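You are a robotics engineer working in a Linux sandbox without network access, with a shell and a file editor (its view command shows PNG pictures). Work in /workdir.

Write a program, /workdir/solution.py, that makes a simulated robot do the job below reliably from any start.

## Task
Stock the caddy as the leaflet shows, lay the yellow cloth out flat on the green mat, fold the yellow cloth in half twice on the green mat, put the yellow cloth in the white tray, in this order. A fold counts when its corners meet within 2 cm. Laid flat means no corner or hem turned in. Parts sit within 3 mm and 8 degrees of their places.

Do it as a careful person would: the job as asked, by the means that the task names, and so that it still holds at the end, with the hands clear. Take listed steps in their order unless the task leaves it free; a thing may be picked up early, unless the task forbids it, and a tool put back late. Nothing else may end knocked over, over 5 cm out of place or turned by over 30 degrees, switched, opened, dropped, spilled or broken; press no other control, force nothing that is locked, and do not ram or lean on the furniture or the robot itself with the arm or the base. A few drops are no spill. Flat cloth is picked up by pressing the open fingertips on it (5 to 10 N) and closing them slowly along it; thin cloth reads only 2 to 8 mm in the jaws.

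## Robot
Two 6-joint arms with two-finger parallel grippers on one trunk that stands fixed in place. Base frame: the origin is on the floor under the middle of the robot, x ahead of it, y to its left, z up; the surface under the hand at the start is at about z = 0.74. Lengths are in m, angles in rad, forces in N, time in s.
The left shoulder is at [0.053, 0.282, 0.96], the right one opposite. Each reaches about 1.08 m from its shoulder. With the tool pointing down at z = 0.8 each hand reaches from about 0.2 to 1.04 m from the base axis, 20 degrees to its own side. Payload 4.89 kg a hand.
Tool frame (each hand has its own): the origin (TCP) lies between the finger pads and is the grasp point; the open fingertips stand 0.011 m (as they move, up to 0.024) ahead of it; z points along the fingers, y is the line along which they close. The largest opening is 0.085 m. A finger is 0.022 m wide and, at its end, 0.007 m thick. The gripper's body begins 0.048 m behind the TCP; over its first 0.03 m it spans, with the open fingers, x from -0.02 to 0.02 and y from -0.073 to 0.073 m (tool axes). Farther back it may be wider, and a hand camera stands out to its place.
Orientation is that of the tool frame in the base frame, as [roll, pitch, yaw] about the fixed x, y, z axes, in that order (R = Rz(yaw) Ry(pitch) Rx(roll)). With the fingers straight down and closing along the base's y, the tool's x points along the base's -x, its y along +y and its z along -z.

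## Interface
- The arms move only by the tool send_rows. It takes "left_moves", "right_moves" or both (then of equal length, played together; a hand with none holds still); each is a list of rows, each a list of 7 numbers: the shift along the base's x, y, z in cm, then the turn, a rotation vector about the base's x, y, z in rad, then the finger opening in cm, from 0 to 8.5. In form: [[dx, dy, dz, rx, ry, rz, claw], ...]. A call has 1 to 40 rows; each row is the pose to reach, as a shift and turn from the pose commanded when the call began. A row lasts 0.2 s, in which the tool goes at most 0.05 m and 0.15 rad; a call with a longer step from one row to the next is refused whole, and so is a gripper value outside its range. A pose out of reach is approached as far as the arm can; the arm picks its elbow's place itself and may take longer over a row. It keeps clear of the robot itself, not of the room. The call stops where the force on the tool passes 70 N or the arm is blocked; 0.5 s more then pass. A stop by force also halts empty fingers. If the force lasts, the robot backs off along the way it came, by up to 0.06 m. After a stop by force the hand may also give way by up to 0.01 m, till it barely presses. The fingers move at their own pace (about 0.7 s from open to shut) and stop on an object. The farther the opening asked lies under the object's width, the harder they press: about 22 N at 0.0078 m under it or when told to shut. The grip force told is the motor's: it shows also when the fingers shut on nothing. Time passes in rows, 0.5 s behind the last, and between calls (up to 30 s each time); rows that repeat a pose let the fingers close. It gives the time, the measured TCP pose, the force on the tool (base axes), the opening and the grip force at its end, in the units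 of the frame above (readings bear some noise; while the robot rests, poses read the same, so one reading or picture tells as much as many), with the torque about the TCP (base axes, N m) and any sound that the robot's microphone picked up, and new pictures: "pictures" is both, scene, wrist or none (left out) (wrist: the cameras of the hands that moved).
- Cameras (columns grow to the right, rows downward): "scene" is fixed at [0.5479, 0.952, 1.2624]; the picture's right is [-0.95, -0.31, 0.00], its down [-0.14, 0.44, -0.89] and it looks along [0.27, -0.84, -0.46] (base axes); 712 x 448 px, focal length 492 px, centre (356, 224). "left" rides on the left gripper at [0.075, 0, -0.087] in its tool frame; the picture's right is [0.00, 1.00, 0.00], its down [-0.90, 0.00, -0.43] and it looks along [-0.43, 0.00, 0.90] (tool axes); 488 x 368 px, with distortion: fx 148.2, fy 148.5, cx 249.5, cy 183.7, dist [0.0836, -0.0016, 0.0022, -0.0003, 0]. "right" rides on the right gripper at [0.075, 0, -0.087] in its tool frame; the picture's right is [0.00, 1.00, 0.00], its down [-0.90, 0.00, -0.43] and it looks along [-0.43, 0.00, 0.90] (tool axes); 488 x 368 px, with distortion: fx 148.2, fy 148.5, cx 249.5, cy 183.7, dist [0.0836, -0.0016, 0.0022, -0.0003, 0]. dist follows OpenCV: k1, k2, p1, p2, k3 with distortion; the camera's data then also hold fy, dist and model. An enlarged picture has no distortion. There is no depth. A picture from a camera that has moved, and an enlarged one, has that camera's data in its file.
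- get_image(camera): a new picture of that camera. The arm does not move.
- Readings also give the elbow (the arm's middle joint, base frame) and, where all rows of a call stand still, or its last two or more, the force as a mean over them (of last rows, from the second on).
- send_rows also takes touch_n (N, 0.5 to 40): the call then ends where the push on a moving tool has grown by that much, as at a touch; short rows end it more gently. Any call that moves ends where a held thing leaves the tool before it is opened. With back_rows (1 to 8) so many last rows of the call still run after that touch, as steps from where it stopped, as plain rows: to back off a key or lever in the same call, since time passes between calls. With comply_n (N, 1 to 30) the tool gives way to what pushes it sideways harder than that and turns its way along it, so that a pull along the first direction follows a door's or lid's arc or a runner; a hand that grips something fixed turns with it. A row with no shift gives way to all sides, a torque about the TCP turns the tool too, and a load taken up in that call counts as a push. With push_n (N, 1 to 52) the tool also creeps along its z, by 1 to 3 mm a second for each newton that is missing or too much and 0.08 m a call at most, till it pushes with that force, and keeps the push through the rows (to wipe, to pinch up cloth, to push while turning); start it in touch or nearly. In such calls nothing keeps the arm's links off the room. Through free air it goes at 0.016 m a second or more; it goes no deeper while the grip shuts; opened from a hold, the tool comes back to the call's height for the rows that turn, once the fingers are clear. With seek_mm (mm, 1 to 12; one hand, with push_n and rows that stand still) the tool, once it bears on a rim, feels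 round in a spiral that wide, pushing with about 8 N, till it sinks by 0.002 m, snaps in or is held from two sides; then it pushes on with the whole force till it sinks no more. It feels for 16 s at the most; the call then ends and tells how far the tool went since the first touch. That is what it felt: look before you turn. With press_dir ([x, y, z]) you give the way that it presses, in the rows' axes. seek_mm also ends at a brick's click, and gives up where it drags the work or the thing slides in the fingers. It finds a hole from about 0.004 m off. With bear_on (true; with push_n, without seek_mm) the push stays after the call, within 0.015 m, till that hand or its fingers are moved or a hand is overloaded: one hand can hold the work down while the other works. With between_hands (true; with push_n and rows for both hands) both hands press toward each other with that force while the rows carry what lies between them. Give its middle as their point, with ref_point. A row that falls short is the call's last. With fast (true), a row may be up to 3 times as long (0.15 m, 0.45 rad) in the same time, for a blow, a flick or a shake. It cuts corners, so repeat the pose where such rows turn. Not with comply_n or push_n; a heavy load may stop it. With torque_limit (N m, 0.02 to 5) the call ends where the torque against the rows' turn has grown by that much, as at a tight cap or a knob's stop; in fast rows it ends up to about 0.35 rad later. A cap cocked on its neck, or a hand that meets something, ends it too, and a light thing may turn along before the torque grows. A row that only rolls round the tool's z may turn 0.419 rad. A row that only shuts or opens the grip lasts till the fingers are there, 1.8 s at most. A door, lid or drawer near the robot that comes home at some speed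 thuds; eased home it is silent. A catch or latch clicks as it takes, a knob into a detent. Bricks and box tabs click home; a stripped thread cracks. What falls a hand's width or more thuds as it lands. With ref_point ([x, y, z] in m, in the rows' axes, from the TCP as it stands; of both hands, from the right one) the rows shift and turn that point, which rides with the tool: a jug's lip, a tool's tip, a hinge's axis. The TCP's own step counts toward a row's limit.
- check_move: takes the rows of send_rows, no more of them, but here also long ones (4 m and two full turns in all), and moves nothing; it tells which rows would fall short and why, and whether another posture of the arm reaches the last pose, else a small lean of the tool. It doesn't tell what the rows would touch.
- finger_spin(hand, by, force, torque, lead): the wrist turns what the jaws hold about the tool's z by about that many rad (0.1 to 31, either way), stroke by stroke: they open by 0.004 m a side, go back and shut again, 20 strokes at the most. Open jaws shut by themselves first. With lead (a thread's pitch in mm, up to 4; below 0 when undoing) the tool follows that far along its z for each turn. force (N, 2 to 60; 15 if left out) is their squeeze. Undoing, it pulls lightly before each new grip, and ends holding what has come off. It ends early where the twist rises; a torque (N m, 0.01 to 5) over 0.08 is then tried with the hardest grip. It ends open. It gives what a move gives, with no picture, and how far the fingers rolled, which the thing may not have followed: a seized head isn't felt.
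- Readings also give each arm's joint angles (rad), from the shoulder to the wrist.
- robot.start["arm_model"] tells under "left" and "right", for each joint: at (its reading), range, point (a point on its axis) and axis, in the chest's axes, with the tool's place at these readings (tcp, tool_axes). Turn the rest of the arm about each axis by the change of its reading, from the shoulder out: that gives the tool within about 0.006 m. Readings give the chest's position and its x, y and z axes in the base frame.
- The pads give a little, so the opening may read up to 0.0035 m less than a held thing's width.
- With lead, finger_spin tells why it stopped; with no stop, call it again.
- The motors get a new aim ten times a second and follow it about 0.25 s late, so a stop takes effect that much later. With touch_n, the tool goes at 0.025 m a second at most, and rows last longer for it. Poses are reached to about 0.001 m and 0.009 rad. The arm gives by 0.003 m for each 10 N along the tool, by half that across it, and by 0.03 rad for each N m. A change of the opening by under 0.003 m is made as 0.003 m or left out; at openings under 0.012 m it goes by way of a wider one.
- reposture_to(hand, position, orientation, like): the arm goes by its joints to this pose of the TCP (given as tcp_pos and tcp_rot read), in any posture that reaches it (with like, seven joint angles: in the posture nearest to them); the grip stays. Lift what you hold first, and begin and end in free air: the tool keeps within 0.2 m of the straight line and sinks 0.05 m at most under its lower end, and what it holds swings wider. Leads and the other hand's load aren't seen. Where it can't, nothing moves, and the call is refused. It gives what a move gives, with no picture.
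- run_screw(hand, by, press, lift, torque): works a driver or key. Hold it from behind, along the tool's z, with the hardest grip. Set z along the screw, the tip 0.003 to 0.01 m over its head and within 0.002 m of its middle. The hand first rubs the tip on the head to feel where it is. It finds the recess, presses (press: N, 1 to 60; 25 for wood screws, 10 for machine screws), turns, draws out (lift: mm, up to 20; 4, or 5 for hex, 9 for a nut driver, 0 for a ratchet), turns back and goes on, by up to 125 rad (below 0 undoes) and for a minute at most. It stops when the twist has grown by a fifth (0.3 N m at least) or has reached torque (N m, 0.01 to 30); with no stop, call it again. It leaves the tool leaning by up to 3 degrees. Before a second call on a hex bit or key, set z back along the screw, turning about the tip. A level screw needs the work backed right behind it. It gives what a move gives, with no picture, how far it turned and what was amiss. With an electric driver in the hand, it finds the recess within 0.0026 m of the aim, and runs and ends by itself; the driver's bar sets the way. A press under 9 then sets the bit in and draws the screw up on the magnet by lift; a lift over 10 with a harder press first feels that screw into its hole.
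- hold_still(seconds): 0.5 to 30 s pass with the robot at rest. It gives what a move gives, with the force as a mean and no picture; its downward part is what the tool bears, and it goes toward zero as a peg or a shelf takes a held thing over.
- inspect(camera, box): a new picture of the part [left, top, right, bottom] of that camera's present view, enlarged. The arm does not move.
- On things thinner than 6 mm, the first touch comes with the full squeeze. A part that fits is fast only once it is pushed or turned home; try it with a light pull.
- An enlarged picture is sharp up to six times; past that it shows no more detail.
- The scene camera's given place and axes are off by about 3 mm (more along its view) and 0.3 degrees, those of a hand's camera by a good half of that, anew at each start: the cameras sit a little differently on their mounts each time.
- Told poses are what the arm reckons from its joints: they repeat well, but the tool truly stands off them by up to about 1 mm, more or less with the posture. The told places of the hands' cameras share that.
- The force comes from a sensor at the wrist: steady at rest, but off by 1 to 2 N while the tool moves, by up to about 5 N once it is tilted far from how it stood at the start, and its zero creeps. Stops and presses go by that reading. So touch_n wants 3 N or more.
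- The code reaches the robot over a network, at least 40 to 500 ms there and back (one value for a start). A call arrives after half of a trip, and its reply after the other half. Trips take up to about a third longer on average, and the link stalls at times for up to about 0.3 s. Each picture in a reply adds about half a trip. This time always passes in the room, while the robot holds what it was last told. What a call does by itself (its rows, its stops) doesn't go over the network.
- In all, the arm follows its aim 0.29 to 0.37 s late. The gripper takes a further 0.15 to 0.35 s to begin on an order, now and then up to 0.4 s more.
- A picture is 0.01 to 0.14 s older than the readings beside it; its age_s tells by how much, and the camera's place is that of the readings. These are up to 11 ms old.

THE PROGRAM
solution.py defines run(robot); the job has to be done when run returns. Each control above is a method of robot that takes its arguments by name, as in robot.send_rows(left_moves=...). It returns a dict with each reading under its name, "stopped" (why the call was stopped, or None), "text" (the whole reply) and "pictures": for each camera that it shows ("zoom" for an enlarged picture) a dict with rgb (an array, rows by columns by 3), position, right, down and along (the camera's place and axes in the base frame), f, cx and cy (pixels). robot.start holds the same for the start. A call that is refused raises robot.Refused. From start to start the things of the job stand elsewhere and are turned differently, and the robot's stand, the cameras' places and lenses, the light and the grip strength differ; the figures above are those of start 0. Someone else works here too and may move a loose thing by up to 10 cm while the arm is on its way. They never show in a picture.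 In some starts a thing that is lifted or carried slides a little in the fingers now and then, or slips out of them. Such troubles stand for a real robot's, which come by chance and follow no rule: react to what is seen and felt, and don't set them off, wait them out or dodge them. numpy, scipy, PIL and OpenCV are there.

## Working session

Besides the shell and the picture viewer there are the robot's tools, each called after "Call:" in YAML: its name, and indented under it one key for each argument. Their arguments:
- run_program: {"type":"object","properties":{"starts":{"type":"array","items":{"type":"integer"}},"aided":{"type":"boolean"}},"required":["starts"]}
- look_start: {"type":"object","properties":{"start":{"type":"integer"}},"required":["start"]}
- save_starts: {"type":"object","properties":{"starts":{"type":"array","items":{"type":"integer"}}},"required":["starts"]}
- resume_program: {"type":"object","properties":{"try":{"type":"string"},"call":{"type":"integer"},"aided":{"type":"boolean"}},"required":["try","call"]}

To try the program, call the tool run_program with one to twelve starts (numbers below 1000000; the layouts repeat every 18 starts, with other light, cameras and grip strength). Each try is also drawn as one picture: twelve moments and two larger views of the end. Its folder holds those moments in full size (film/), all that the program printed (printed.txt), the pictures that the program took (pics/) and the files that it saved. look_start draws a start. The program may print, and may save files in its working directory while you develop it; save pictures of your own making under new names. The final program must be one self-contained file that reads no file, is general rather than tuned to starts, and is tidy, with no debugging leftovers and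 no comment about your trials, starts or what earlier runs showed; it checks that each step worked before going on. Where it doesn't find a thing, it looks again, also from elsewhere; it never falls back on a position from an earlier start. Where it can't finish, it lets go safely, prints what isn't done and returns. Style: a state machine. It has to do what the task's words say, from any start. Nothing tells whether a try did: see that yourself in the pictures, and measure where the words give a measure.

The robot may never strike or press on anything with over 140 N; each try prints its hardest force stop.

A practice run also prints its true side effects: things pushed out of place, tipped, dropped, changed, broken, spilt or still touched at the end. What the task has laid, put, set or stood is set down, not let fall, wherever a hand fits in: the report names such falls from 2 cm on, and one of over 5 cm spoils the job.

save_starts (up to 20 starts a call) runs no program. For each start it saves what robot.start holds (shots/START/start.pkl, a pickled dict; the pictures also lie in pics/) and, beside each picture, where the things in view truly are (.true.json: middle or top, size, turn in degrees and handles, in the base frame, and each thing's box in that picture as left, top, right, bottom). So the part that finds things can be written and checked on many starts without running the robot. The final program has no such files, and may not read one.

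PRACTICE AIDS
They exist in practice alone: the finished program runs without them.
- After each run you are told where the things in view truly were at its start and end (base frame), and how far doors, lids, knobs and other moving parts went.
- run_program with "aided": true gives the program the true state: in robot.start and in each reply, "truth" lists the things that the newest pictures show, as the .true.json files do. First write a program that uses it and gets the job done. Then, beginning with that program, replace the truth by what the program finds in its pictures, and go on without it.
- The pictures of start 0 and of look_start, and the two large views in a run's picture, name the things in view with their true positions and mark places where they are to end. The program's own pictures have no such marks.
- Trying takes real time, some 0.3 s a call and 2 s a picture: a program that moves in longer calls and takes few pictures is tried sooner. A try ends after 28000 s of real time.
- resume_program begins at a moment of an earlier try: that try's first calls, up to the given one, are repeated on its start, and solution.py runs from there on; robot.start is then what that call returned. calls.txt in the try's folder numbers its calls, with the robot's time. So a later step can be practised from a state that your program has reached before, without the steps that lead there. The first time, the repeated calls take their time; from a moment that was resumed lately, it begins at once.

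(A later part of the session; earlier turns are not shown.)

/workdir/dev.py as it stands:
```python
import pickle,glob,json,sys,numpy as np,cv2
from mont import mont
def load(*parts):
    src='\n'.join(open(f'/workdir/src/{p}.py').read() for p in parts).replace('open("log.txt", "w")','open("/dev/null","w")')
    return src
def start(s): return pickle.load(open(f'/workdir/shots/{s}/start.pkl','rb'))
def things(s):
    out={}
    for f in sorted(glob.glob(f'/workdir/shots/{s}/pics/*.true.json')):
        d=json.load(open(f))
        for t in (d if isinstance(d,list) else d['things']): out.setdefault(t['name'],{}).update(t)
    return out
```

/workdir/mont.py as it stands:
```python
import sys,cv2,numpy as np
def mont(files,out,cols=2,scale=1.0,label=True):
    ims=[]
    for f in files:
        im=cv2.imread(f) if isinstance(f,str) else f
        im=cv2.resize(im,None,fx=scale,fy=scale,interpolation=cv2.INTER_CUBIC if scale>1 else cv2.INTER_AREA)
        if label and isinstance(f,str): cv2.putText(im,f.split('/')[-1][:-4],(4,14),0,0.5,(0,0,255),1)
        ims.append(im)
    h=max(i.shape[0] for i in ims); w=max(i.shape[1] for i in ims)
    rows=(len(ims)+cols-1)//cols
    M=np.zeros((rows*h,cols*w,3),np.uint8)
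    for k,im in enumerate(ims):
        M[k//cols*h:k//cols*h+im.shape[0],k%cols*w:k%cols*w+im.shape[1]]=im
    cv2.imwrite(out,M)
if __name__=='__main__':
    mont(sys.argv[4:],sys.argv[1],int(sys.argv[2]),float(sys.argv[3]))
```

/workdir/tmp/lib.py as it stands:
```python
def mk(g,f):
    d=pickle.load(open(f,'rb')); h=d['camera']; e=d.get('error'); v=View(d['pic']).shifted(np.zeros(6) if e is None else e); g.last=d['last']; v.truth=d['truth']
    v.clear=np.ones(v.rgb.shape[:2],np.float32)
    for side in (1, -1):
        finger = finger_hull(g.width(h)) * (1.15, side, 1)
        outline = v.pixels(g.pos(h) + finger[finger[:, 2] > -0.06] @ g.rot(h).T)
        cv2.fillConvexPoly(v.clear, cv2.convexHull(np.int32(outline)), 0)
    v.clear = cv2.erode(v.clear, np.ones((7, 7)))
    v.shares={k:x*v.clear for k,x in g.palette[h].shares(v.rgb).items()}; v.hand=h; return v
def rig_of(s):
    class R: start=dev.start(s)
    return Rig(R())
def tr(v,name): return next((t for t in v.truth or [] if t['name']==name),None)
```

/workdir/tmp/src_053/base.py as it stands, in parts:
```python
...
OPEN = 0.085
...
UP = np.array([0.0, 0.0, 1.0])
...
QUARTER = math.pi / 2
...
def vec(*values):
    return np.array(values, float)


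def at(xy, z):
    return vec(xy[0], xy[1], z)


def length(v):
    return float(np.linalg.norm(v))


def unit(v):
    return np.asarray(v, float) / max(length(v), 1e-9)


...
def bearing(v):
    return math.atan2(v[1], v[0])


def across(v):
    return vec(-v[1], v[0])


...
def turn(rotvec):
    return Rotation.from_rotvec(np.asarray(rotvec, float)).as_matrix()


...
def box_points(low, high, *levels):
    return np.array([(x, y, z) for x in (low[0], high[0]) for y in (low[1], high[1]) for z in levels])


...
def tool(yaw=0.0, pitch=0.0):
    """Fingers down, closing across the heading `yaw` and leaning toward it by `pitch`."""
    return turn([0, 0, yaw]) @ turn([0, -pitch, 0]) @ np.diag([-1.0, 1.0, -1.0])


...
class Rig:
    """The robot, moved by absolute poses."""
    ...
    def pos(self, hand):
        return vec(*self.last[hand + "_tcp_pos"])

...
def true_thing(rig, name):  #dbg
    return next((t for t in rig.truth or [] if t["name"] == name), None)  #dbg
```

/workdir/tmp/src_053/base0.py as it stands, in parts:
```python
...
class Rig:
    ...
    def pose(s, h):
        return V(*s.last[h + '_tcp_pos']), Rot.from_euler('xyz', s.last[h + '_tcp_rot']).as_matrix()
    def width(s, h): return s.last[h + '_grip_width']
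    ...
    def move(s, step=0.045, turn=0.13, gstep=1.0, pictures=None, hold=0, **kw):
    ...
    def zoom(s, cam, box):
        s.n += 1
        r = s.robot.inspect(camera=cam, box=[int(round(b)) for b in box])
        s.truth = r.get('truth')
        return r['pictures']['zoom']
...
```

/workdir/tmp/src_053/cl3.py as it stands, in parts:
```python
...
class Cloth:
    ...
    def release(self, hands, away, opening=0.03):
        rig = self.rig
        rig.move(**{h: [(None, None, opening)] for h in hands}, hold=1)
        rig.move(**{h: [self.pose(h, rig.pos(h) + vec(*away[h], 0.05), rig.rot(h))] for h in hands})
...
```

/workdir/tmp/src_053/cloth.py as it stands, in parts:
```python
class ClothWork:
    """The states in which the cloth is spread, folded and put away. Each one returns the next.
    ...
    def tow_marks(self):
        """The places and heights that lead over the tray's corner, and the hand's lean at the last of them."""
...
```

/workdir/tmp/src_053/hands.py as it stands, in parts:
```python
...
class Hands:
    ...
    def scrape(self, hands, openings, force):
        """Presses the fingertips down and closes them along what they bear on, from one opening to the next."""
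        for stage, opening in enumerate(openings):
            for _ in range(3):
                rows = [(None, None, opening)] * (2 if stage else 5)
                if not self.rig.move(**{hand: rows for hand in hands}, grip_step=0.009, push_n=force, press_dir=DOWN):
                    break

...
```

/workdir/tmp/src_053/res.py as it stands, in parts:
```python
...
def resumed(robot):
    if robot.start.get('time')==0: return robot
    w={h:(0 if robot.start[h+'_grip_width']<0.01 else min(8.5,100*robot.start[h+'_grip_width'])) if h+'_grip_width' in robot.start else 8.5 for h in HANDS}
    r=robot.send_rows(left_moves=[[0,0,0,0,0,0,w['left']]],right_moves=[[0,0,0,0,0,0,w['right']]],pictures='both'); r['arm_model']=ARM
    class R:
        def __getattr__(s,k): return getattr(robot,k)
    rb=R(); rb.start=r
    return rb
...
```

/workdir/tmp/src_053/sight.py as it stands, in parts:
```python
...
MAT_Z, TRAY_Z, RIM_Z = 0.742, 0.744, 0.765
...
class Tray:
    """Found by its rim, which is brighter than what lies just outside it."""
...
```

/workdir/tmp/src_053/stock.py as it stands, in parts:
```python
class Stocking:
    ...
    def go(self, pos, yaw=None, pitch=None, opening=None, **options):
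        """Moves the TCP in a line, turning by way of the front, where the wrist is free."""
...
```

```bash
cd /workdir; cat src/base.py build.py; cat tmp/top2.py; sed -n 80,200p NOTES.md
```

```text
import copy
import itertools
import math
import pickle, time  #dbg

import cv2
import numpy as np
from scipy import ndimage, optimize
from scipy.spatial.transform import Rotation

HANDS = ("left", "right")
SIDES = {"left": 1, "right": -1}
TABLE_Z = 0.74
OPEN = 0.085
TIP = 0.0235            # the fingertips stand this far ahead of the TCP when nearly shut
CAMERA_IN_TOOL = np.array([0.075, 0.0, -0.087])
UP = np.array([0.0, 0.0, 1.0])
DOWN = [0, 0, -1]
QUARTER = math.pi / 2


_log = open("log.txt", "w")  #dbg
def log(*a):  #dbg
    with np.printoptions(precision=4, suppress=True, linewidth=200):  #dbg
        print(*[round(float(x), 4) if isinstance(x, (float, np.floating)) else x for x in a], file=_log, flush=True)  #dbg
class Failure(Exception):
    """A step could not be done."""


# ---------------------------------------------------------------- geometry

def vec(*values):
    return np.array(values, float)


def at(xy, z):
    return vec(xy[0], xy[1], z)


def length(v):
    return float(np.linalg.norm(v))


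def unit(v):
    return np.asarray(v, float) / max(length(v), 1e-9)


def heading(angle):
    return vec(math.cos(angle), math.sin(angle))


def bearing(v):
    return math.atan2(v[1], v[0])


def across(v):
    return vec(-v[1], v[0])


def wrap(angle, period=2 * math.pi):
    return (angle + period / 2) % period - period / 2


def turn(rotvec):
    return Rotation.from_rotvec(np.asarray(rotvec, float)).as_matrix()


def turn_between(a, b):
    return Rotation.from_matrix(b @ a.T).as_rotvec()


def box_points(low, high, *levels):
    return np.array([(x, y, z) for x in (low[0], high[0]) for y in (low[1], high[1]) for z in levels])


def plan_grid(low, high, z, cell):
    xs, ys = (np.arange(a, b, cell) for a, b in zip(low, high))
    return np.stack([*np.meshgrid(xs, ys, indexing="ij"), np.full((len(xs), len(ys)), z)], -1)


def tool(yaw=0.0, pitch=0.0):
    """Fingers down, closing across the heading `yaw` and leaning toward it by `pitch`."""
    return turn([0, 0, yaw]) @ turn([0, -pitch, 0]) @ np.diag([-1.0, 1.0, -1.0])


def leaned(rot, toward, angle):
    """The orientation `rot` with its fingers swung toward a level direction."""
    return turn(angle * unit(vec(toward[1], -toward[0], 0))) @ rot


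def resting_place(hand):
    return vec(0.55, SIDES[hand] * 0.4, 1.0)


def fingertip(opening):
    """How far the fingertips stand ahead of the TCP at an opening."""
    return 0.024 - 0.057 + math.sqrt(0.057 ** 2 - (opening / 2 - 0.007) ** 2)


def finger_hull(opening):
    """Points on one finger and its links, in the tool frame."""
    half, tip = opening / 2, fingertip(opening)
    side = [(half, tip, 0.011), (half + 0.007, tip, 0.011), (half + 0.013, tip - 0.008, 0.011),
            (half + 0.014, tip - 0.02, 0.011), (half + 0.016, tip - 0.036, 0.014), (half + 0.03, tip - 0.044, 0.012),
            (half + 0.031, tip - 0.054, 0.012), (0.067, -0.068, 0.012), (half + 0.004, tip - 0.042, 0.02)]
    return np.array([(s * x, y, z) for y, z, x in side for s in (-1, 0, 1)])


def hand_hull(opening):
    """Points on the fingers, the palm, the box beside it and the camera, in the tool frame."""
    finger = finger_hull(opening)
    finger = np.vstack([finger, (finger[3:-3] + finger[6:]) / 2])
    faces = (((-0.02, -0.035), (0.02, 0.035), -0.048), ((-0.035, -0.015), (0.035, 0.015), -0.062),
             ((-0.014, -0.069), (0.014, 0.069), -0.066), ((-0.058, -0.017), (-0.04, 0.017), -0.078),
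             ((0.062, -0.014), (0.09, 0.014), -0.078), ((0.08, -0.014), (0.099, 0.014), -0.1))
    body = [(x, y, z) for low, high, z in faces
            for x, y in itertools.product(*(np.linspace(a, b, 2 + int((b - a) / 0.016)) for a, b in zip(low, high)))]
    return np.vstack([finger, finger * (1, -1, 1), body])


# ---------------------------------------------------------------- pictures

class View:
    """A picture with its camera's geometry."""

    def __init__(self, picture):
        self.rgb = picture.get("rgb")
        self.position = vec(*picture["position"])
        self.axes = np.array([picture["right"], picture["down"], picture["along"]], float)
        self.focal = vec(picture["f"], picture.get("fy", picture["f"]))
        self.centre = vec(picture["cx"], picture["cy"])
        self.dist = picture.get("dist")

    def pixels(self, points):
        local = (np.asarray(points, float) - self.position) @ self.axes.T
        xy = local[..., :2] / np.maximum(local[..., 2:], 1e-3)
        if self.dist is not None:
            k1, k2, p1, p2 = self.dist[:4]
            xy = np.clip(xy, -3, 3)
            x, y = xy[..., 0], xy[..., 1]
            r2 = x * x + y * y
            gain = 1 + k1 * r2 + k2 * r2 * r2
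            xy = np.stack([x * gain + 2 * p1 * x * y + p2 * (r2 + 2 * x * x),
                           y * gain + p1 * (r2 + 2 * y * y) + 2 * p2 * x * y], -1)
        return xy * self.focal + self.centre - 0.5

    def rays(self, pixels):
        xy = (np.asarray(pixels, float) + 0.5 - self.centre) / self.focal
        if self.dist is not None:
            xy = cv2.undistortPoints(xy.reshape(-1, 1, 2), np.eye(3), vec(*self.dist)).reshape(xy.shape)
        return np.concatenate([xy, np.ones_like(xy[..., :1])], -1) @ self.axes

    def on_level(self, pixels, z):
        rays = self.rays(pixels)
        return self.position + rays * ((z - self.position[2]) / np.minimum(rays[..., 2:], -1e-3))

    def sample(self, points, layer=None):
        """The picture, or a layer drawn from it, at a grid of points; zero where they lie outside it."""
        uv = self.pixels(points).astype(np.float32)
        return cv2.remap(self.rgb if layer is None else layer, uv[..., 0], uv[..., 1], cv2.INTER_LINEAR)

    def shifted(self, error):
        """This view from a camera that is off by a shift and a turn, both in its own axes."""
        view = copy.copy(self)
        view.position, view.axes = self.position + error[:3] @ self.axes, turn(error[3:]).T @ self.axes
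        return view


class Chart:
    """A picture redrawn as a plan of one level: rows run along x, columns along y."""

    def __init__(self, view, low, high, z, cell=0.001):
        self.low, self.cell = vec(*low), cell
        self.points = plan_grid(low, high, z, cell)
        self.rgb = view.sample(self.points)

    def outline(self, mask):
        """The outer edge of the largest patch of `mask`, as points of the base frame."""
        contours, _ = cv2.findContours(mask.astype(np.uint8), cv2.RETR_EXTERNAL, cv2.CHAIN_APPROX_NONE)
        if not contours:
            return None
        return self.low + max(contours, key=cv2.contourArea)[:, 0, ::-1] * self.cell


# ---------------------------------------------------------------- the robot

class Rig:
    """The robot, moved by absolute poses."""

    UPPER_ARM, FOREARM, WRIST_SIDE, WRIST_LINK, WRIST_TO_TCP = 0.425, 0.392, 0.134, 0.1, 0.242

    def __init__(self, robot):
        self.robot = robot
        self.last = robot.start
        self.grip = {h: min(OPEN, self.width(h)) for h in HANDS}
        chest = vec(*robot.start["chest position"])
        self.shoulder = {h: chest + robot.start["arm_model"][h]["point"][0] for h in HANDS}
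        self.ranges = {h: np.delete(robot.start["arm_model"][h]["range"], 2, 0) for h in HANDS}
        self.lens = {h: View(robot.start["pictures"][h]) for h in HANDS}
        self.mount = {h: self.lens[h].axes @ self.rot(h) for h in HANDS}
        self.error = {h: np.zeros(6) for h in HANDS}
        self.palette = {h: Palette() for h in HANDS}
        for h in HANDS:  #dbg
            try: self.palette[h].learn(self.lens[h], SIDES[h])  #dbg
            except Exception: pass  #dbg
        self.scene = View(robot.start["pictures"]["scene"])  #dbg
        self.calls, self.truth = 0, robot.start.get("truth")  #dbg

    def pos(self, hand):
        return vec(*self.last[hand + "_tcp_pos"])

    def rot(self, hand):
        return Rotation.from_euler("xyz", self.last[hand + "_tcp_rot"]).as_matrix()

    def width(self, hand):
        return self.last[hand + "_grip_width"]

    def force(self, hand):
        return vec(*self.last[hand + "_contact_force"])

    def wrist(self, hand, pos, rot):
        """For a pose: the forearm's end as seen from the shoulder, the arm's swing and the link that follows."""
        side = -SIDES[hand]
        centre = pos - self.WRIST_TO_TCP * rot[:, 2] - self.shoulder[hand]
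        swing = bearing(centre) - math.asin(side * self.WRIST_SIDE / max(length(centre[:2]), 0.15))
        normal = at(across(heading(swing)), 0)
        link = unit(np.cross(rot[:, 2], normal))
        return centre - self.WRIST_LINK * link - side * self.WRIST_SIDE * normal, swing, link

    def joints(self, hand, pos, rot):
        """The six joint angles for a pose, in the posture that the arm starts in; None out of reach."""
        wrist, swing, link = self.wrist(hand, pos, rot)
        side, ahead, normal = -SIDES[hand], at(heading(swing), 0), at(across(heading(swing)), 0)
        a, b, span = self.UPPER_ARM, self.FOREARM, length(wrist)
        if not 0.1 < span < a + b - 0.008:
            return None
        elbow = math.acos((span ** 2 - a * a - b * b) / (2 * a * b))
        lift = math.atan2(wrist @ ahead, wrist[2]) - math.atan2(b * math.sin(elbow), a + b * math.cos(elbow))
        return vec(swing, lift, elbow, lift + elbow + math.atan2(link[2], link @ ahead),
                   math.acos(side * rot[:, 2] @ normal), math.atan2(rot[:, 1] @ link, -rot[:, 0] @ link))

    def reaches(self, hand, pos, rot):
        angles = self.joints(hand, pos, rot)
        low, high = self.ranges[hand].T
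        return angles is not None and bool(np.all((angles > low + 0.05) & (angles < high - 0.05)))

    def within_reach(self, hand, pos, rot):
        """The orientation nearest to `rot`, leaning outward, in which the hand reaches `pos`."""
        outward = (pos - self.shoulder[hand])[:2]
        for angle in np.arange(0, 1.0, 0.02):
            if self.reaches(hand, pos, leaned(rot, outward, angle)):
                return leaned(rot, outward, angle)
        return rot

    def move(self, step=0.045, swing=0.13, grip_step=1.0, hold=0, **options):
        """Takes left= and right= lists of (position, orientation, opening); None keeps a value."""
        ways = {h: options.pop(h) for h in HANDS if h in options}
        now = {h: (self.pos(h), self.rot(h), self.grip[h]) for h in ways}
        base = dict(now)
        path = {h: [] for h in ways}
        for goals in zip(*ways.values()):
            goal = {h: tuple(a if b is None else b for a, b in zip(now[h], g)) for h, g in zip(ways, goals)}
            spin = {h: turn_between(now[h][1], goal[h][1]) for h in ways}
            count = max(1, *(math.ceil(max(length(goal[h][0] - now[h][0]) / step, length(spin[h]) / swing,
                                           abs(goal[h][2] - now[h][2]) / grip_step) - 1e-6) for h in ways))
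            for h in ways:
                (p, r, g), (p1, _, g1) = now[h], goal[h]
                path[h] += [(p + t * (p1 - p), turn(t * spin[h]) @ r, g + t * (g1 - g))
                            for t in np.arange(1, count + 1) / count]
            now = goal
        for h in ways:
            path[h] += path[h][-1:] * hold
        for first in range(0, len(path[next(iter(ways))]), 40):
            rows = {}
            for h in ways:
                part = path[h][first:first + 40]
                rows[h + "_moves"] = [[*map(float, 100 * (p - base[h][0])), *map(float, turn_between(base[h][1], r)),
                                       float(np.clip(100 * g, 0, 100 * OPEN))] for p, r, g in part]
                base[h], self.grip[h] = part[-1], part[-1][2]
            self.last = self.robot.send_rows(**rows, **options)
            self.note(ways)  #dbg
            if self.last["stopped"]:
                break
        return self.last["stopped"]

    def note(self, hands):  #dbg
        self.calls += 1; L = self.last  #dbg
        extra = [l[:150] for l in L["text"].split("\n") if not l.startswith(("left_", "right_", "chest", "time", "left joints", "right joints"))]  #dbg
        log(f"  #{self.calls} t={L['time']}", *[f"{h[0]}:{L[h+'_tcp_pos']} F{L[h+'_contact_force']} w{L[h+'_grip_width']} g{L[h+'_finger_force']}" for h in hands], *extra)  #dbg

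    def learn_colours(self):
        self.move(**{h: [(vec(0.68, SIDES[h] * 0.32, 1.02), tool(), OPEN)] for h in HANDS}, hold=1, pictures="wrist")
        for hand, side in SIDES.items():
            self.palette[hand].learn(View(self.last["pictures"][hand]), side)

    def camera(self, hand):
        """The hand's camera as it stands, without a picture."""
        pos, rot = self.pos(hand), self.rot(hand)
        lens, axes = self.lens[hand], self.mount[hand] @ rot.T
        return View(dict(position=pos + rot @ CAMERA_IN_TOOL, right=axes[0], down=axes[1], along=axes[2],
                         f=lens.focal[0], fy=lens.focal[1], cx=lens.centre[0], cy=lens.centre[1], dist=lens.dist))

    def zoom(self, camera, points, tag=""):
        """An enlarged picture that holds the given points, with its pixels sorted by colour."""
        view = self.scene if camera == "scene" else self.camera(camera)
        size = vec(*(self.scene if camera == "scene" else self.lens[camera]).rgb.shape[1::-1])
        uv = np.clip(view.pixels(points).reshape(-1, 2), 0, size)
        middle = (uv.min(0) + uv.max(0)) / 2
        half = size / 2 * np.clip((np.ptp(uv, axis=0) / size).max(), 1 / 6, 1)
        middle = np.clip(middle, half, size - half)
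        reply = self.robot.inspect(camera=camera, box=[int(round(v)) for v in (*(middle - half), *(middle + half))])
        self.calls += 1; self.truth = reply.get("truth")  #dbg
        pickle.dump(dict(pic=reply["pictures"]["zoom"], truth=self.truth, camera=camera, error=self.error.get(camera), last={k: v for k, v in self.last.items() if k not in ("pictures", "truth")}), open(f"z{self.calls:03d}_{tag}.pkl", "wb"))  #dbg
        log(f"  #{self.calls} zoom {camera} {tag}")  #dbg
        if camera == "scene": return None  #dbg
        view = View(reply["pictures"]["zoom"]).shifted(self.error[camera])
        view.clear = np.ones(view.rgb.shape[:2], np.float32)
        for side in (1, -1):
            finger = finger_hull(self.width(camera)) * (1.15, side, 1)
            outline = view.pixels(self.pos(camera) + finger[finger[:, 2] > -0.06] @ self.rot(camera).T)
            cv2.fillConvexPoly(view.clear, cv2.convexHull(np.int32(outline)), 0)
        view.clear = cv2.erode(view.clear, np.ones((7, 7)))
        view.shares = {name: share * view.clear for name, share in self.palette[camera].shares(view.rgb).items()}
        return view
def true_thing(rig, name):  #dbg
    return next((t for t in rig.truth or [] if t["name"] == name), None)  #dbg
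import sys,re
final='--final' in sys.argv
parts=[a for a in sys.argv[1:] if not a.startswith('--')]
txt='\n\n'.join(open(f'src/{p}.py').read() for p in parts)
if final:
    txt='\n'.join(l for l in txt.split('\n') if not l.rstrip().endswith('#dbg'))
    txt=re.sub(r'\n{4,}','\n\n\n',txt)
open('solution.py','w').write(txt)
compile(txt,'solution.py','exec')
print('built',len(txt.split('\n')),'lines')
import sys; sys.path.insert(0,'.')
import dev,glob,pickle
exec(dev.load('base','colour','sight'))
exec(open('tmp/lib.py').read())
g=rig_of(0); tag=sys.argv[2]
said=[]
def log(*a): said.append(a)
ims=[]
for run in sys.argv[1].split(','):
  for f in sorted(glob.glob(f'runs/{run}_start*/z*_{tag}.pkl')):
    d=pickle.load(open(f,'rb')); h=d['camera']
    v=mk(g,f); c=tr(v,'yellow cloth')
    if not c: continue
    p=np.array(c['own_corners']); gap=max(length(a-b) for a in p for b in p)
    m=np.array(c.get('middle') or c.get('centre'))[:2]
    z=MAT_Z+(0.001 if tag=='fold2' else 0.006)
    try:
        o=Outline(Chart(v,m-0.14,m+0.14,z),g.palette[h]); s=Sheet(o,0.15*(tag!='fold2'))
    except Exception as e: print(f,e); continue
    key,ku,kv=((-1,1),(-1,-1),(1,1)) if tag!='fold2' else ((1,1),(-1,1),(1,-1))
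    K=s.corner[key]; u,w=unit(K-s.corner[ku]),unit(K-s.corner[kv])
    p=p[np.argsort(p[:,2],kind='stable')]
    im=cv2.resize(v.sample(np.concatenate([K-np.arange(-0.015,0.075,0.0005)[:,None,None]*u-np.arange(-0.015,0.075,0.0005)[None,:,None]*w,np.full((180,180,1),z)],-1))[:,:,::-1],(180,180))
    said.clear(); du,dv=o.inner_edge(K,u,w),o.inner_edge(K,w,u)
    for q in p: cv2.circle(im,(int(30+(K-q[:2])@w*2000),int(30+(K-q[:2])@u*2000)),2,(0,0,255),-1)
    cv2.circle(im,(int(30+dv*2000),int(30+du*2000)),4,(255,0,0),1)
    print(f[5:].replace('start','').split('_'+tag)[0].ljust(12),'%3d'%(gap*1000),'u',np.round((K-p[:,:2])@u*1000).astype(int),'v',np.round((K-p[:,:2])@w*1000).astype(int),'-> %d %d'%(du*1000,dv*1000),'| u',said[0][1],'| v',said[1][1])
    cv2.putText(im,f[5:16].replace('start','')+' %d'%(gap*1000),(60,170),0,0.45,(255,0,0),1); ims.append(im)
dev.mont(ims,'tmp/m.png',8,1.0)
```

```bash
cd /workdir; cat tmp/lay.py; python3 tmp/lay.py 052 2>&1 | head -70; ls runs | tail -30
```

```text
import sys,glob,pickle,numpy as np
np.set_printoptions(precision=0,suppress=True,linewidth=220,floatmode='fixed')
def cloth(f):
    t=[t for t in pickle.load(open(f,'rb'))['truth'] or [] if t['name']=='yellow cloth']
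    return t[0] if t else None
A=[]
for run in sys.argv[1].split(','):
  for d in sorted(glob.glob(f'runs/{run}_start*')):
    fs=sorted(glob.glob(d+'/z*.pkl'),key=lambda f:int(f.split('/')[-1][1:].split('_')[0]))
    def last(tag):
        L=[f for f in fs if f.endswith('_'+tag+'.pkl')]; return cloth(L[-1]) if L else None
    cs=[last(t) for t in ('fold2','towgrip','tray')]
    if not all(cs): continue
    order=np.argsort(np.array(cs[0]['own_corners'])[:,2],kind='stable'); row=[]
    for c in cs:
        p=np.array(c['own_corners'])[order][:,:2]; m=np.array(c.get('middle') or c.get('centre'))[:2]
        u=p.mean(0)-m; a=np.arctan2(u[1],u[0])-np.pi/4; R=np.array([[np.cos(a),-np.sin(a)],[np.sin(a),np.cos(a)]])
        row.append(((p[1:]-p[0])@R*1000).ravel())
    A.append(row); print(d[5:].ljust(12),*row)
A=np.array(A); print('mean',*A.mean(0)); print('std',*A.std(0))
052_start61  [  1.  -0.  -1.   6. -11.   7.] [  0.   0.  -2.   6. -15.   7.] [  1.  -2.  -0.   1. -10.   2.]
052_start65  [ 1. -2.  1.  4. -3.  3.] [ 1. -3.  1.  3. -8.  1.] [ 2. -7.  1. -5. -7. -9.]
052_start66  [13.  6.  2.  1.  7.  7.] [12.  4.  1.  1.  1.  5.] [ 5.  2. -1.  0. -6.  3.]
052_start68  [-1.  0. -3.  7.  0.  3.] [-0. -1. -2.  7. -3.  3.] [-0. -2. -3.  2. -9.  1.]
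052_start71  [-2.  0.  5. 10.  6. 10.] [-2.  0.  4. 11. -2.  9.] [-1. -4. -0.  8. -8.  8.]
052_start72  [-2.  2.  6.  5.  0.  4.] [-2.  1.  1.  3. -9.  1.] [  0.  -3.   1.  -3. -15.  -3.]
052_start73  [-4.  0.  1.  4. -2.  2.] [-4. -0. -0.  4. -7.  2.] [-10.  -0.  -5.   2. -13.  -0.]
052_start77  [-1. -1.  4.  4.  2.  1.] [-2. -1.  0.  3. -6.  1.] [  0.  -3.  -1.   0. -10.   2.]
052_start78  [-3.  2.  3.  7. -4.  7.] [-2.  2.  3.  7. -7.  6.] [  1.  -0.   3.   4. -10.   3.]
mean [ 0.  1.  2.  5. -1.  5.] [ 0.  0.  1.  5. -6.  4.] [ -0.  -2.  -0.   1. -10.   1.]
std [5. 2. 3. 2. 5. 3.] [4. 2. 2. 3. 4. 3.] [4. 2. 2. 4. 3. 4.]
051_start53
051_start54
051_start56
051_start59
051_start60
051_start64
052_start61
052_start63
052_start65
052_start66
052_start67
052_start68
052_start71
052_start72
052_start73
052_start74
052_start77
052_start78
053_start100
053_start101
053_start102
053_start103
053_start104
053_start105
053_start106
053_start107
053_start108
053_start109
053_start110
053_start111
```

```bash
cd /workdir; for s in 100 101 102 103 104 105 106 107 108 109 110 111; do echo "== $s"; grep -E "^(FAIL|SHORT|EVEN|TOWGRIP|OVER|TRAY)" runs/053_start$s/log.txt | cut -c1-130 | grep -v "^TRAY"; done
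```

```text
== 100
FAIL first_corner the cloth hangs bunched
FAIL second_corner the cloth slipped from the left hand
OVER [0.0195 0.0195]
SHORT -0.0012 [0.0046 0.0073]
TOWGRIP 0.0067 0.2
EVEN Sheet([ 0.976 -0.407] L[147. 145. 151. 143.] a[83, 83, 91, 100] g[2.8 0.4 5.3 4.2] r1.3) 0.0087
== 101
OVER [0.0209 0.0162]
SHORT 0.0055 [0.0002 0.0064]
TOWGRIP 0.0037 0.12
EVEN Sheet([ 0.978 -0.355] L[136. 130. 156. 148.] a[63, 92, 91, 94] g[2.7 0.8 5.6 4.9] r1.5) 0.0138
== 102
FAIL put the lens brush doesn't go into its pocket
OVER [0.0227 0.0168]
SHORT 0.0052 [0.0031 0.0059]
TOWGRIP 0.0072 0.3
EVEN Sheet([ 1.002 -0.362] L[144. 157. 160. 145.] a[99, 130, 87, 97] g[3.3 8.  4.1 6.1] r1.4) 0.0248
FAIL check_tray the folds have come apart
FAIL first_corner the cloth hangs bunched
FAIL pick_up the pinch raised no ridge
FAIL check_flat a corner is turned in
OVER [0.021  0.0187]
FAIL fold_twice stopped in row 3 (right hand): the force on the tool passed its limit at 70 N (the readings are from after the sto
== 103
OVER [0.02   0.0196]
SHORT 0.0006 [-0.0006  0.0037]
TOWGRIP 0.0067 0.2
EVEN Sheet([ 1.005 -0.319] L[152. 162. 148. 110.] a[64, 88, 93, 64] g[ 4.8  1.3 17.3  5. ] r2.5) 0.0125
== 104
OVER [0.0196 0.0162]
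SHORT 0.0066 [0.0018 0.0055]
TOWGRIP 0.0039 0.3
EVEN Sheet([ 0.979 -0.393] L[143. 140. 149. 148.] a[67, 87, 91, 93] g[1.9 0.9 3.  3.6] r1.7) 0.0102
== 105
FAIL take the inspection loupe has moved
OVER [0.0231 0.0183]
SHORT 0.0194 [0.0005 0.004 ]
FAIL check_folds the corners of the second fold don't meet
OVER [0.0203 0.0186]
SHORT 0.007 [-0.0002  0.0071]
TOWGRIP 0.0047 0.16
EVEN Sheet([ 0.965 -0.361] L[145. 145. 158. 144.] a[65, 86, 91, 97] g[0.5 1.5 5.  4. ] r2.0) 0.0158
== 106
FAIL fold_twice the corners of the first fold don't meet
OVER [0.0242 0.0186]
SHORT 0.0033 [0.0034 0.0026]
TOWGRIP 0.0067 0.24
EVEN Sheet([ 0.992 -0.417] L[145. 145. 158. 138.] a[63, 89, 95, 96] g[3.3 0.8 6.3 5.4] r1.6) 0.0447
FAIL check_tray the folds have come apart
OVER [0.0224 0.019 ]
SHORT -0.0011 [0.0048 0.0062]
TOWGRIP 0.0075 0.26
EVEN Sheet([ 0.991 -0.415] L[143. 145. 154. 141.] a[67, 86, 95, 97] g[2.7 0.2 5.3 5.5] r1.4) 0.0144
== 107
FAIL first_corner the cloth hangs bunched
OVER [0.0202 0.015 ]
SHORT -0.001 [0.0059 0.0073]
TOWGRIP 0.0072 0.1
EVEN Sheet([ 0.94  -0.351] L[135. 149. 156. 139.] a[73, 88, 90, 94] g[1.7 1.9 4.1 5.3] r1.3) 0.016
== 108
FAIL check_flat the cloth doesn't lie as it should
FAIL second_corner the second corner doesn't trail open
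FAIL check_flat the cloth doesn't lie as it should
FAIL second_corner the second corner doesn't trail open
FAIL check_flat a corner is turned in
== 109
OVER [0.0218 0.0145]
SHORT 0.0 [-0.0026  0.0056]
TOWGRIP 0.0045 0.42
EVEN Sheet([ 1.016 -0.329] L[143. 154. 154. 136.] a[55, 88, 90, 94] g[3.8 3.2 3.3 5.2] r2.6) 0.0206
FAIL check_tray the folds have come apart
FAIL first_corner the cloth doesn't show
FAIL first_corner the cloth doesn't show
FAIL first_corner the cloth doesn't show
FAIL first_corner the cloth doesn't show
FAIL check_flat a corner is turned in
FAIL check_flat a corner is turned in
== 110
FAIL put stopped in row 5 (left hand): the held thing left the tool; the commanded pose is now the measured one
OVER [0.0209 0.0175]
FAIL fold_twice the corners are curled up in the jaws
OVER [0.0189 0.0164]
SHORT 0.0065 [0.0017 0.0075]
TOWGRIP 0.0038 0.52
EVEN Sheet([ 1.015 -0.341] L[142. 149. 159. 140.] a[72, 83, 91, 92] g[1.6 1.8 4.6 4.5] r2.0) 0.0148
== 111
FAIL put stopped in row 9 (left hand): the held thing left the tool; the commanded pose is now the measured one
FAIL put stopped in row 8 (left hand): the held thing left the tool; the commanded pose is now the measured one
OVER [0.0205 0.0182]
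SHORT 0.0081 [0.0012 0.0051]
TOWGRIP 0.0063 0.3
EVEN Sheet([ 1.    -0.387] L[141. 133. 165. 152.] a[87, 86, 89, 97] g[5.7 1.8 6.4 6.9] r5.0) 0.0212
FAIL check_tray the folds have come apart
OVER [0.0225 0.0203]
SHORT 0.0029 [-0.0024  0.0055]
TOWGRIP 0.0037 0.3
EVEN Sheet([ 0.995 -0.382] L[147. 148. 149. 143.] a[65, 86, 89, 87] g[3.  0.5 4.2 1.2] r1.7) 0.0105
```

```bash
cd /workdir; cat tmp/ev.py tmp/nth.py; ls runs/053_start107 | grep -v "^z0\|^z1" | head -40; tail -5 runs/053_start107/printed.txt | cut -c1-300; grep -h "RES" runs/052_start72/log.txt | cut -c1-220
```

```text
import sys; sys.path.insert(0,'.')
import dev,glob,pickle,re
exec(dev.load('base','colour','sight'))
exec(open('tmp/lib.py').read())
ims=[]
for d in sorted(glob.glob(f'runs/{sys.argv[1]}_start*')):
    for f in sorted(glob.glob(d+'/z*_even.pkl')):
        z=pickle.load(open(f,'rb')); v=View(z['pic']); 
        tm=[x for x in re.findall(r'TRAY \S+ \[(.*?)\] (\S+)',open(d+'/log.txt').read())][-1]; m=vec(*map(float,tm[0].split())); y=float(tm[1])
        a=np.arange(-0.115,0.115,0.0008)
        P=m-a[:,None,None]*heading(y)-a[None,:,None]*across(heading(y))
        im=v.sample(np.concatenate([P,np.full(P.shape[:2]+(1,),0.748)],-1))[:,:,::-1].copy()
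        cv2.putText(im,f[14:].split('_')[0],(3,14),0,0.5,(0,0,255),1); ims.append(im)
dev.mont(ims,'tmp/m.png',5,1.0)
# nth.py run width cols starts tag:n,tag:n : n-th picture of each tag
import sys,glob,pickle,cv2,numpy as np
sys.path.insert(0,'.')
from mont import mont
run,W,cols=sys.argv[1],int(sys.argv[2]),int(sys.argv[3]); ims=[]
tags=[t.split(':') for t in sys.argv[5].split(',')]
for s in sys.argv[4].split(','):
    fs=sorted(glob.glob(f'runs/{run}_start{s}/z*.pkl'),key=lambda f:int(f.split('/')[-1][1:].split('_')[0])); tg=[f.split('/')[-1].split('_',1)[1][:-4] for f in fs]
    for t,n in tags:
        L=[f for f,g in zip(fs,tg) if g==t]
        try: f=L[int(n)]
        except IndexError: ims.append(np.zeros((int(W*0.762),W,3),np.uint8)); continue
        im=pickle.load(open(f,'rb'))['pic']['rgb'][:,:,::-1].copy()
        if im.shape[1]>500: im=im[:,62:650]
        im=cv2.resize(im,(W,int(W*0.762)),interpolation=cv2.INTER_AREA)
        cv2.putText(im,f"{s} {f.split('/')[-1][1:-4]}",(3,14),0,0.45,(0,0,255),1); ims.append(im)
mont(ims,'tmp/m.png',cols,1.0)
calls.txt
film
film.png
log.txt
pics
printed.txt
solution.py
z202_trailleft.pkl
z205_trailleft.pkl
z208_trailleft.pkl
z211_trailleft.pkl
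z214_trailleft.pkl
z217_trailleft.pkl
z220_trailleft.pkl
z223_under.pkl
z227_grip.pkl
z236_trailleft.pkl
z239_trailleft.pkl
z242_trailleft.pkl
z245_trailleft.pkl
z248_trailleft.pkl
z251_trailleft.pkl
z254_trailleft.pkl
z257_trailleft.pkl
z260_trailleft.pkl
z263_under.pkl
z267_grip.pkl
z280_hangCP.pkl
z285_trailright.pkl
z288_trailright.pkl
z291_trailright.pkl
z294_trailright.pkl
z297_trailright.pkl
z300_trailright.pkl
z303_trailright.pkl
z306_trailright.pkl
z309_under.pkl
z313_grip.pkl
z326_hangright.pkl
z331_trailleft.pkl
first_corner: the cloth hangs bunched
All done.
RES flat [295, 296, 297, 297, 416, 421] [[0.666, -0.166, 0.743], [0.963, -0.169, 0.743], [0.961, 0.128, 0.746], [0.666, 0.13, 0.745]] 1.0 0.747
RES fold1 [4, 5, 291, 294, 294, 297] [[0.871, 0.074, 0.743], [0.868, 0.076, 0.744], [0.574, 0.07, 0.735], [0.577, 0.07, 0.731]] 0.51 0.753
RES fold2 [3, 7, 8, 8, 9, 9] [[0.869, 0.075, 0.743], [0.867, 0.077, 0.744], [0.875, 0.08, 0.744], [0.869, 0.079, 0.75]] 0.27 0.757
RES grip [2, 4, 4, 9, 11, 11] [[0.863, 0.069, 0.743], [0.861, 0.07, 0.744], [0.864, 0.072, 0.745], [0.854, 0.07, 0.75]] 0.2 0.782
RES tow [1, 4, 5, 14, 14, 14] [[0.908, -0.299, 0.745], [0.911, -0.298, 0.747], [0.911, -0.297, 0.748], [0.914, -0.311, 0.75]] 0.2 0.786
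RES let [2, 5, 6, 14, 15, 16] [[0.906, -0.297, 0.745], [0.91, -0.296, 0.747], [0.91, -0.294, 0.748], [0.912, -0.309, 0.752]] 0.22 0.789
RES pat [2, 4, 5, 15, 16, 16] [[0.907, -0.298, 0.745], [0.91, -0.297, 0.747], [0.911, -0.296, 0.748], [0.914, -0.311, 0.752]] 0.23 0.779
RES tray [1, 4, 5, 15, 16, 16] [[0.907, -0.298, 0.745], [0.91, -0.297, 0.747], [0.91, -0.296, 0.748], [0.914, -0.311, 0.752]] 0.23 0.782
RES even [1, 4, 5, 15, 16, 16] [[0.907, -0.298, 0.745], [0.91, -0.297, 0.747], [0.91, -0.296, 0.748], [0.914, -0.311, 0.752]] 0.23 0.782
RES even [1, 4, 5, 14, 15, 15] [[0.901, -0.281, 0.745], [0.904, -0.28, 0.747], [0.904, -0.279, 0.748], [0.907, -0.293, 0.752]] 0.23 0.781
RES even [2, 4, 5, 14, 16, 16] [[0.896, -0.265, 0.745], [0.899, -0.265, 0.747], [0.899, -0.263, 0.748], [0.902, -0.278, 0.752]] 0.23 0.781
```

```bash
cd /workdir; python3 tmp/nth.py 053 480 4 102,106,111,104 even:0,tray:0,fold2:0 2>&1 | tail -3
```

```text
(no output)
```

View /workdir/tmp/m.png

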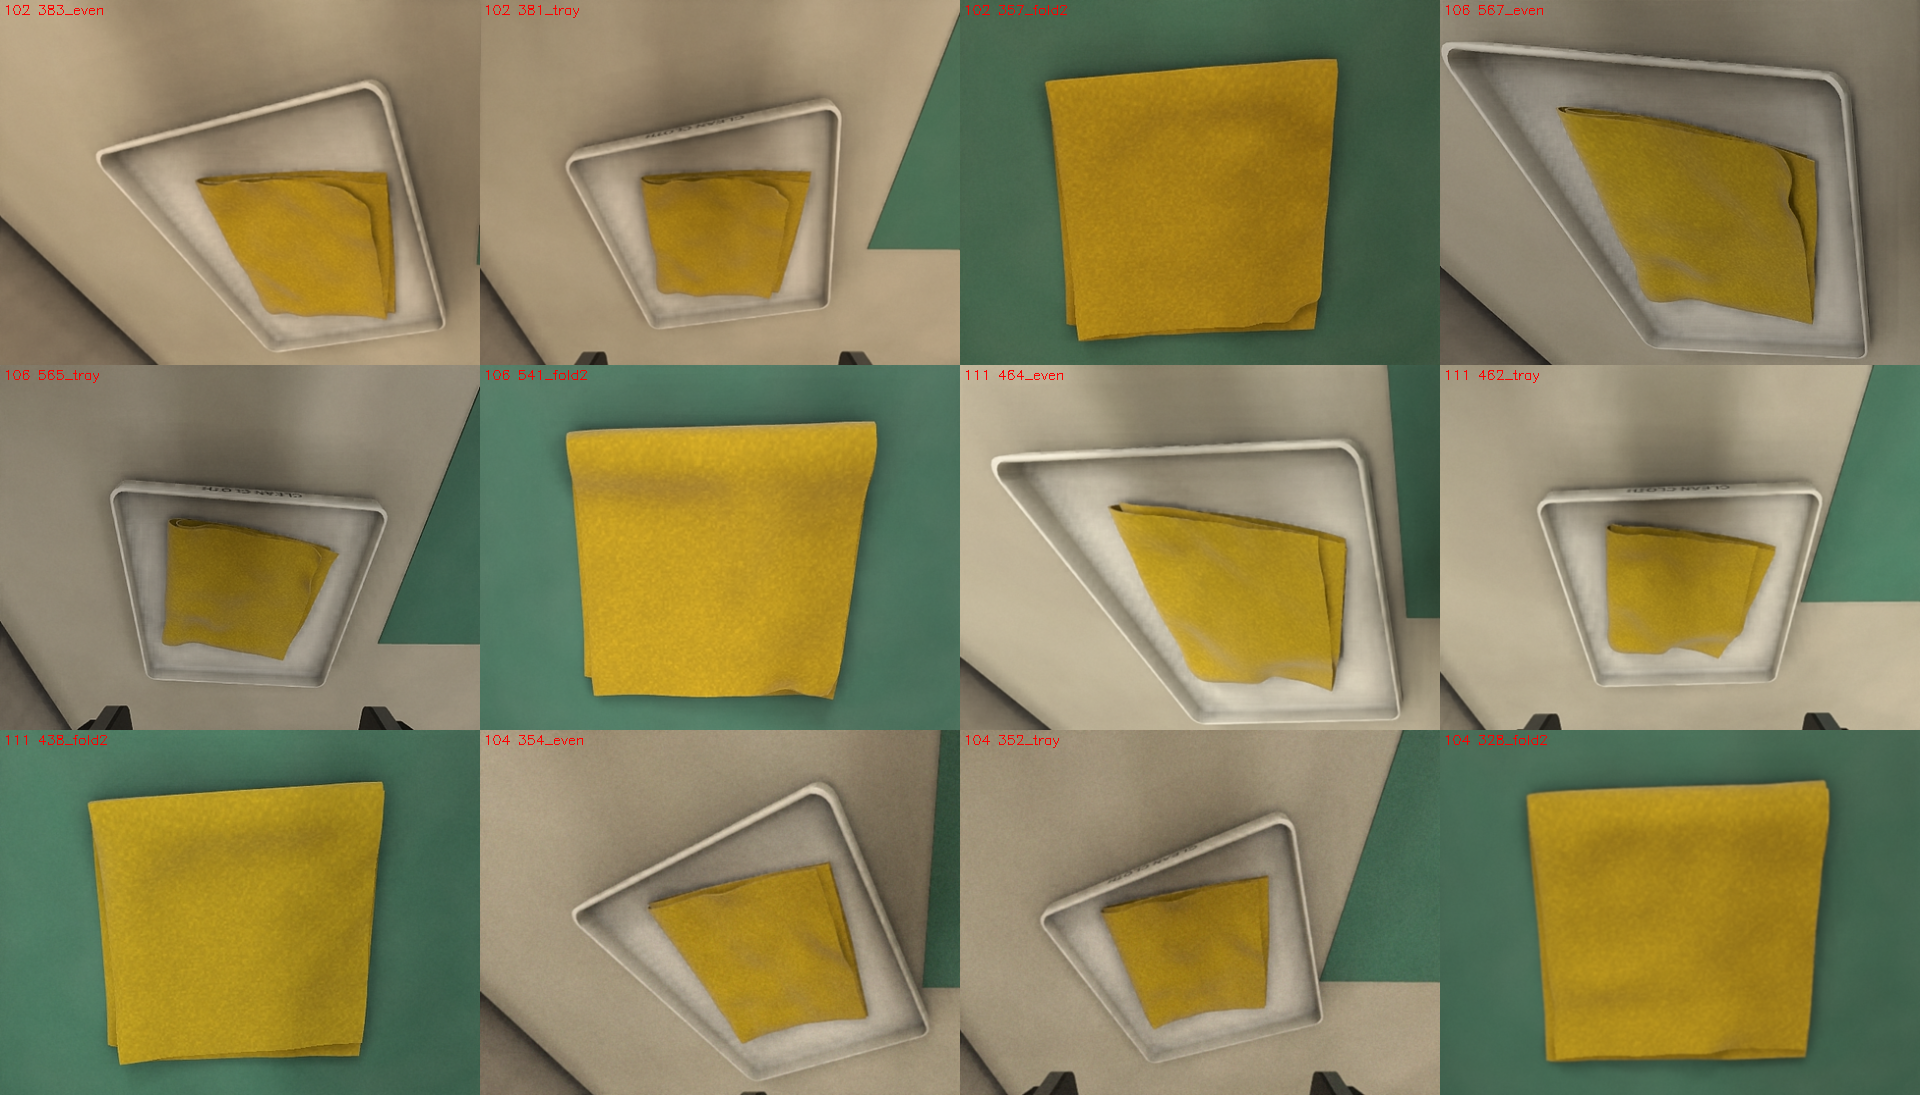

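```bash
cd /workdir; for s in 72 73 77 78 68 71; do echo == $s; grep -E "^STATE (check_folds|put_away|check_tray)" runs/052_start$s/log.txt; done; grep -n -A28 "STATE check_folds" runs/052_start72/log.txt | cut -c1-200; grep BENCH runs/052_start72/log.txt | cut -c1-80; cat src/exp29.py
```

```text
== 72
STATE check_folds 367.1
STATE put_away 382.0
STATE check_tray 424.4
== 73
STATE check_folds 410.9
STATE put_away 441.2
STATE check_tray 492.3
== 77
STATE check_folds 316.5
STATE put_away 340.7
STATE check_tray 383.7
== 78
STATE check_folds 383.4
STATE put_away 398.2
STATE check_tray 447.8
== 68
STATE check_folds 385.4
STATE put_away 402.6
STATE check_tray 450.9
== 71
STATE check_folds 330.7
STATE put_away 346.1
STATE check_tray 394.8
284:STATE check_folds 367.1
285-  #191 t=370.7 r:[0.5496, -0.3998, 1.0236] F[-0.5, 0.0, -1.2] w0.0852 g0.0
286-  #192 t=374.1 l:[0.7616, -0.016, 1.0637] F[-0.2, -1.0, -0.4] w0.0852 g0.0
287-  #193 zoom left 
288-   cloth [3, 7, 8, 8, 9, 9] [[0.869, 0.075, 0.743], [0.867, 0.077, 0.744], [0.875, 0.08, 0.744], [0.869, 0.079, 0.75]] 0.27 0.757
289-  #194 t=375.9 l:[0.7623, -0.0168, 1.063] F[0.0, -0.6, -0.2] w0.0852 g0.0
290-  #195 zoom left fold2
291-   cloth [3, 7, 8, 8, 9, 9] [[0.869, 0.075, 0.743], [0.867, 0.077, 0.744], [0.875, 0.08, 0.744], [0.869, 0.079, 0.75]] 0.27 0.757
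292-RES fold2 [3, 7, 8, 8, 9, 9] [[0.869, 0.075, 0.743], [0.867, 0.077, 0.744], [0.875, 0.08, 0.744], [0.869, 0.079, 0.75]] 0.27 0.757
293-SHEET Sheet([0.802 0.007] L[152. 154. 150. 147.] a[87, 91, 87, 92] g[3.2 2.3 2.8 1.5] r0.4)
294-STRAY [0.0191]
295-INNER 5:0.087
296-INNER 
297-SHORT [array([0.0038, 0.0001]), array([-0.,  0.])]
298-INNER 5:0.087
299-INNER 
300-  #196 t=379.4 l:[0.549, 0.3998, 1.0238] F[-0.5, -1.4, 0.1] w0.0852 g0.1
301-  #197 t=382.0 r:[0.8985, -0.3368, 1.0218] F[-1.3, -0.4, -0.6] w0.0852 g0.0
302-  #198 zoom right findtray
303-   cloth [3, 7, 8, 8, 9, 9] [[0.869, 0.075, 0.743], [0.867, 0.077, 0.744], [0.875, 0.08, 0.744], [0.869, 0.079, 0.75]] 0.27 0.757
304-TRAY 0.9433 [ 0.9974 -0.3382] 0.3546 {'name': 'white tray', 'top': [0.999, -0.338, 0.744], 'size': [0.21, 0.21], 'yaw': -70.0}
305-STATE put_away 382.0
306-  #199 t=388.2 r:[0.7474, -0.0535, 0.7616] F[-0.9, 0.0, 0.0] w0.0751 g0.0
307-  #200 t=390.7 r:[0.7475, -0.0531, 0.7574] F[-2.3, -1.6, 5.6] w0.0744 g2.4
308-  #201 t=392.7 r:[0.747, -0.0515, 0.7622] F[-2.6, 2.2, 5.6] w0.0564 g3.9
309-  #202 t=395.3 r:[0.7466, -0.0519, 0.765] F[-3.6, 3.1, 6.0] w0.042 g3.0
310-  #203 t=397.2 r:[0.7468, -0.0521, 0.767] F[-3.5, 2.7, 4.3] w0.0204 g2.3
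311-  #204 t=399.4 r:[0.7472, -0.0535, 0.766] F[-0.6, -0.3, 3.6] w0.0044 g42.6
312-  #205 zoom right towgrip
BENCH [ 0.8195 -0.0165] 0.594 {'name': 'green mat', 'top': [0.82, -0.02, 0.742],


def run(robot):
    log('WALL', time.time())
    rig = Rig(robot)
    job = Stocking(rig)
    job.begin()
    rig.move(right=[(vec(0.85, -0.3, 1.02), tool(0, 0.3), OPEN)], left=[(vec(0.72, 0.3, 1.02), tool(), OPEN)])
    rig.zoom('right', box_points((0.7, -0.5), (1.2, 0), 0.74), 'findtray')
    rig.zoom('left', box_points((0.55, 0.0), (1.0, 0.6), 0.74), 'survey')
    log('WALL', time.time())
```

```bash
cd /workdir; sed -n 196,200p runs/052_start72/calls.txt | cut -c1-150
cat > src/exp30.py <<'E'


def layers(rig, tag, order=[]):
    rig.zoom('right' if rig.pos('right')[1] < -0.2 and rig.pos('right')[0] > 0.7 else 'scene', box_points((0.7, -0.45), (1.1, 0.1), 0.74), tag)
    c = true_thing(rig, 'yellow cloth')
    if not c: print(tag, 'unseen'); return
    p = np.array(c['own_corners'])
    if not order: order += list(np.argsort(p[:, 2], kind='stable'))
    p = p[order][:, :2]; m = np.array(c.get('middle') or c.get('centre'))[:2]
    a = bearing(p.mean(0) - m) - math.pi / 4; R = turn(a * UP)[:2, :2]
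    print(tag, np.round((p[1:] - p[0]) @ R * 1000).astype(int).tolist(), 'gap', round(1000 * max(length(a - b) for a in p for b in p)), 'top', c['top_z'])


def iron(job, spots, force=10, opening=0.04):
    hands = job.hands
    for spot, yaw in spots:
        hands.go(right=[(at(spot, MAT_Z + h), tool(yaw), opening) for h in (0.06, 0.03)])
        job.rig.move(right=[hands.pose('right', at(spot, MAT_Z - 0.004), tool(yaw))], touch_n=force)
        hands.go(right=[(at(spot, MAT_Z + 0.06), tool(yaw))])


def run(robot):
    rig = Rig(resumed(robot))
    job = ClothWork(rig); hands = job.hands
    class O: pass
    job.mat, job.edge = vec(0.8195, -0.0165), 0.594; hands.wall = job.mat[1] - 0.55
    job.tray = Tray.__new__(Tray); job.tray.middle, job.tray.yaw = vec(0.9974, -0.3382), 0.3546
    job.sheet = O(); corner = job.sheet.corner = {(-1, -1): vec(0.7275, -0.0675), (-1, 1): vec(0.7255, 0.0825), (1, 1): vec(0.878, 0.083), (1, -1): vec(0.875, -0.069)}
    layers(rig, 'fold2')
    V = VARIANT
    u, v = unit(corner[1, 1] - corner[-1, 1]), unit(corner[-1, 1] - corner[-1, -1])
    if V.get('iron'):
        iron(job, [(corner[-1, -1] + a * v + V['iron'] * u, bearing(v) - QUARTER) for a in V.get('at', (0.115, 0.07))])
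        layers(rig, 'iron')
    behind = unit(corner[1, 1] - corner[-1, -1])
    spot, rot = corner[-1, -1] + V.get('inset', 0.022) * behind + V.get('side', 0) * across(behind), tool(bearing(-behind) + V.get('twist', 0))
    op = V.get('open', 0.074)
    hands.go(right=[(at(spot, MAT_Z + height), rot, op) for height in (0.1, 0.04, -0.004)], hold=1)
    hands.scrape(["right"], op * vec(1, 0.8, 0.6, 0.3, 0), 5)
    layers(rig, 'grip'); print('w', rig.width('right'))
    marks = job.tow_marks()[0]
    marks.insert(0, at(spot + 0.02 * unit(unit(marks[0][:2] - spot) - behind), MAT_Z + 0.017))
    path, here, trailer = [], at(spot, MAT_Z), spot + 0.06 * behind
    for k, mark in enumerate(marks):
        for place in np.linspace(here, mark, math.ceil(length(mark - here) / V.get('step', 0.014)) + 1)[1:]:
            ahead = unit(place[:2] - trailer)
            trailer = place[:2] - 0.06 * ahead
            path.append((place, tool(bearing(ahead) + V.get('twist', 0))))
        here = mark
        if k in V.get('stops', ()):
            hands.go(right=path, swing=0.1); path = []; layers(rig, 'tow%d' % k)
    hands.go(right=path, swing=0.1)
    hands.release("right", opening=0.026)
    hands.go(right=[(at(job.tray.middle - (0.09, 0), 0.95), tool(0, 0.35), OPEN)], hold=1)
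    layers(rig, 'tray')
E
echo "VARIANT=dict(stops=(1,3,5))" > src/var.py; python3 build.py base colour sight hands cloth res var exp30
```

```text
196 379.4 s send_rows
197 382.0 s send_rows
198 382.3 s inspect
199 388.2 s send_rows
200 390.7 s send_rows
built 1242 lines
```

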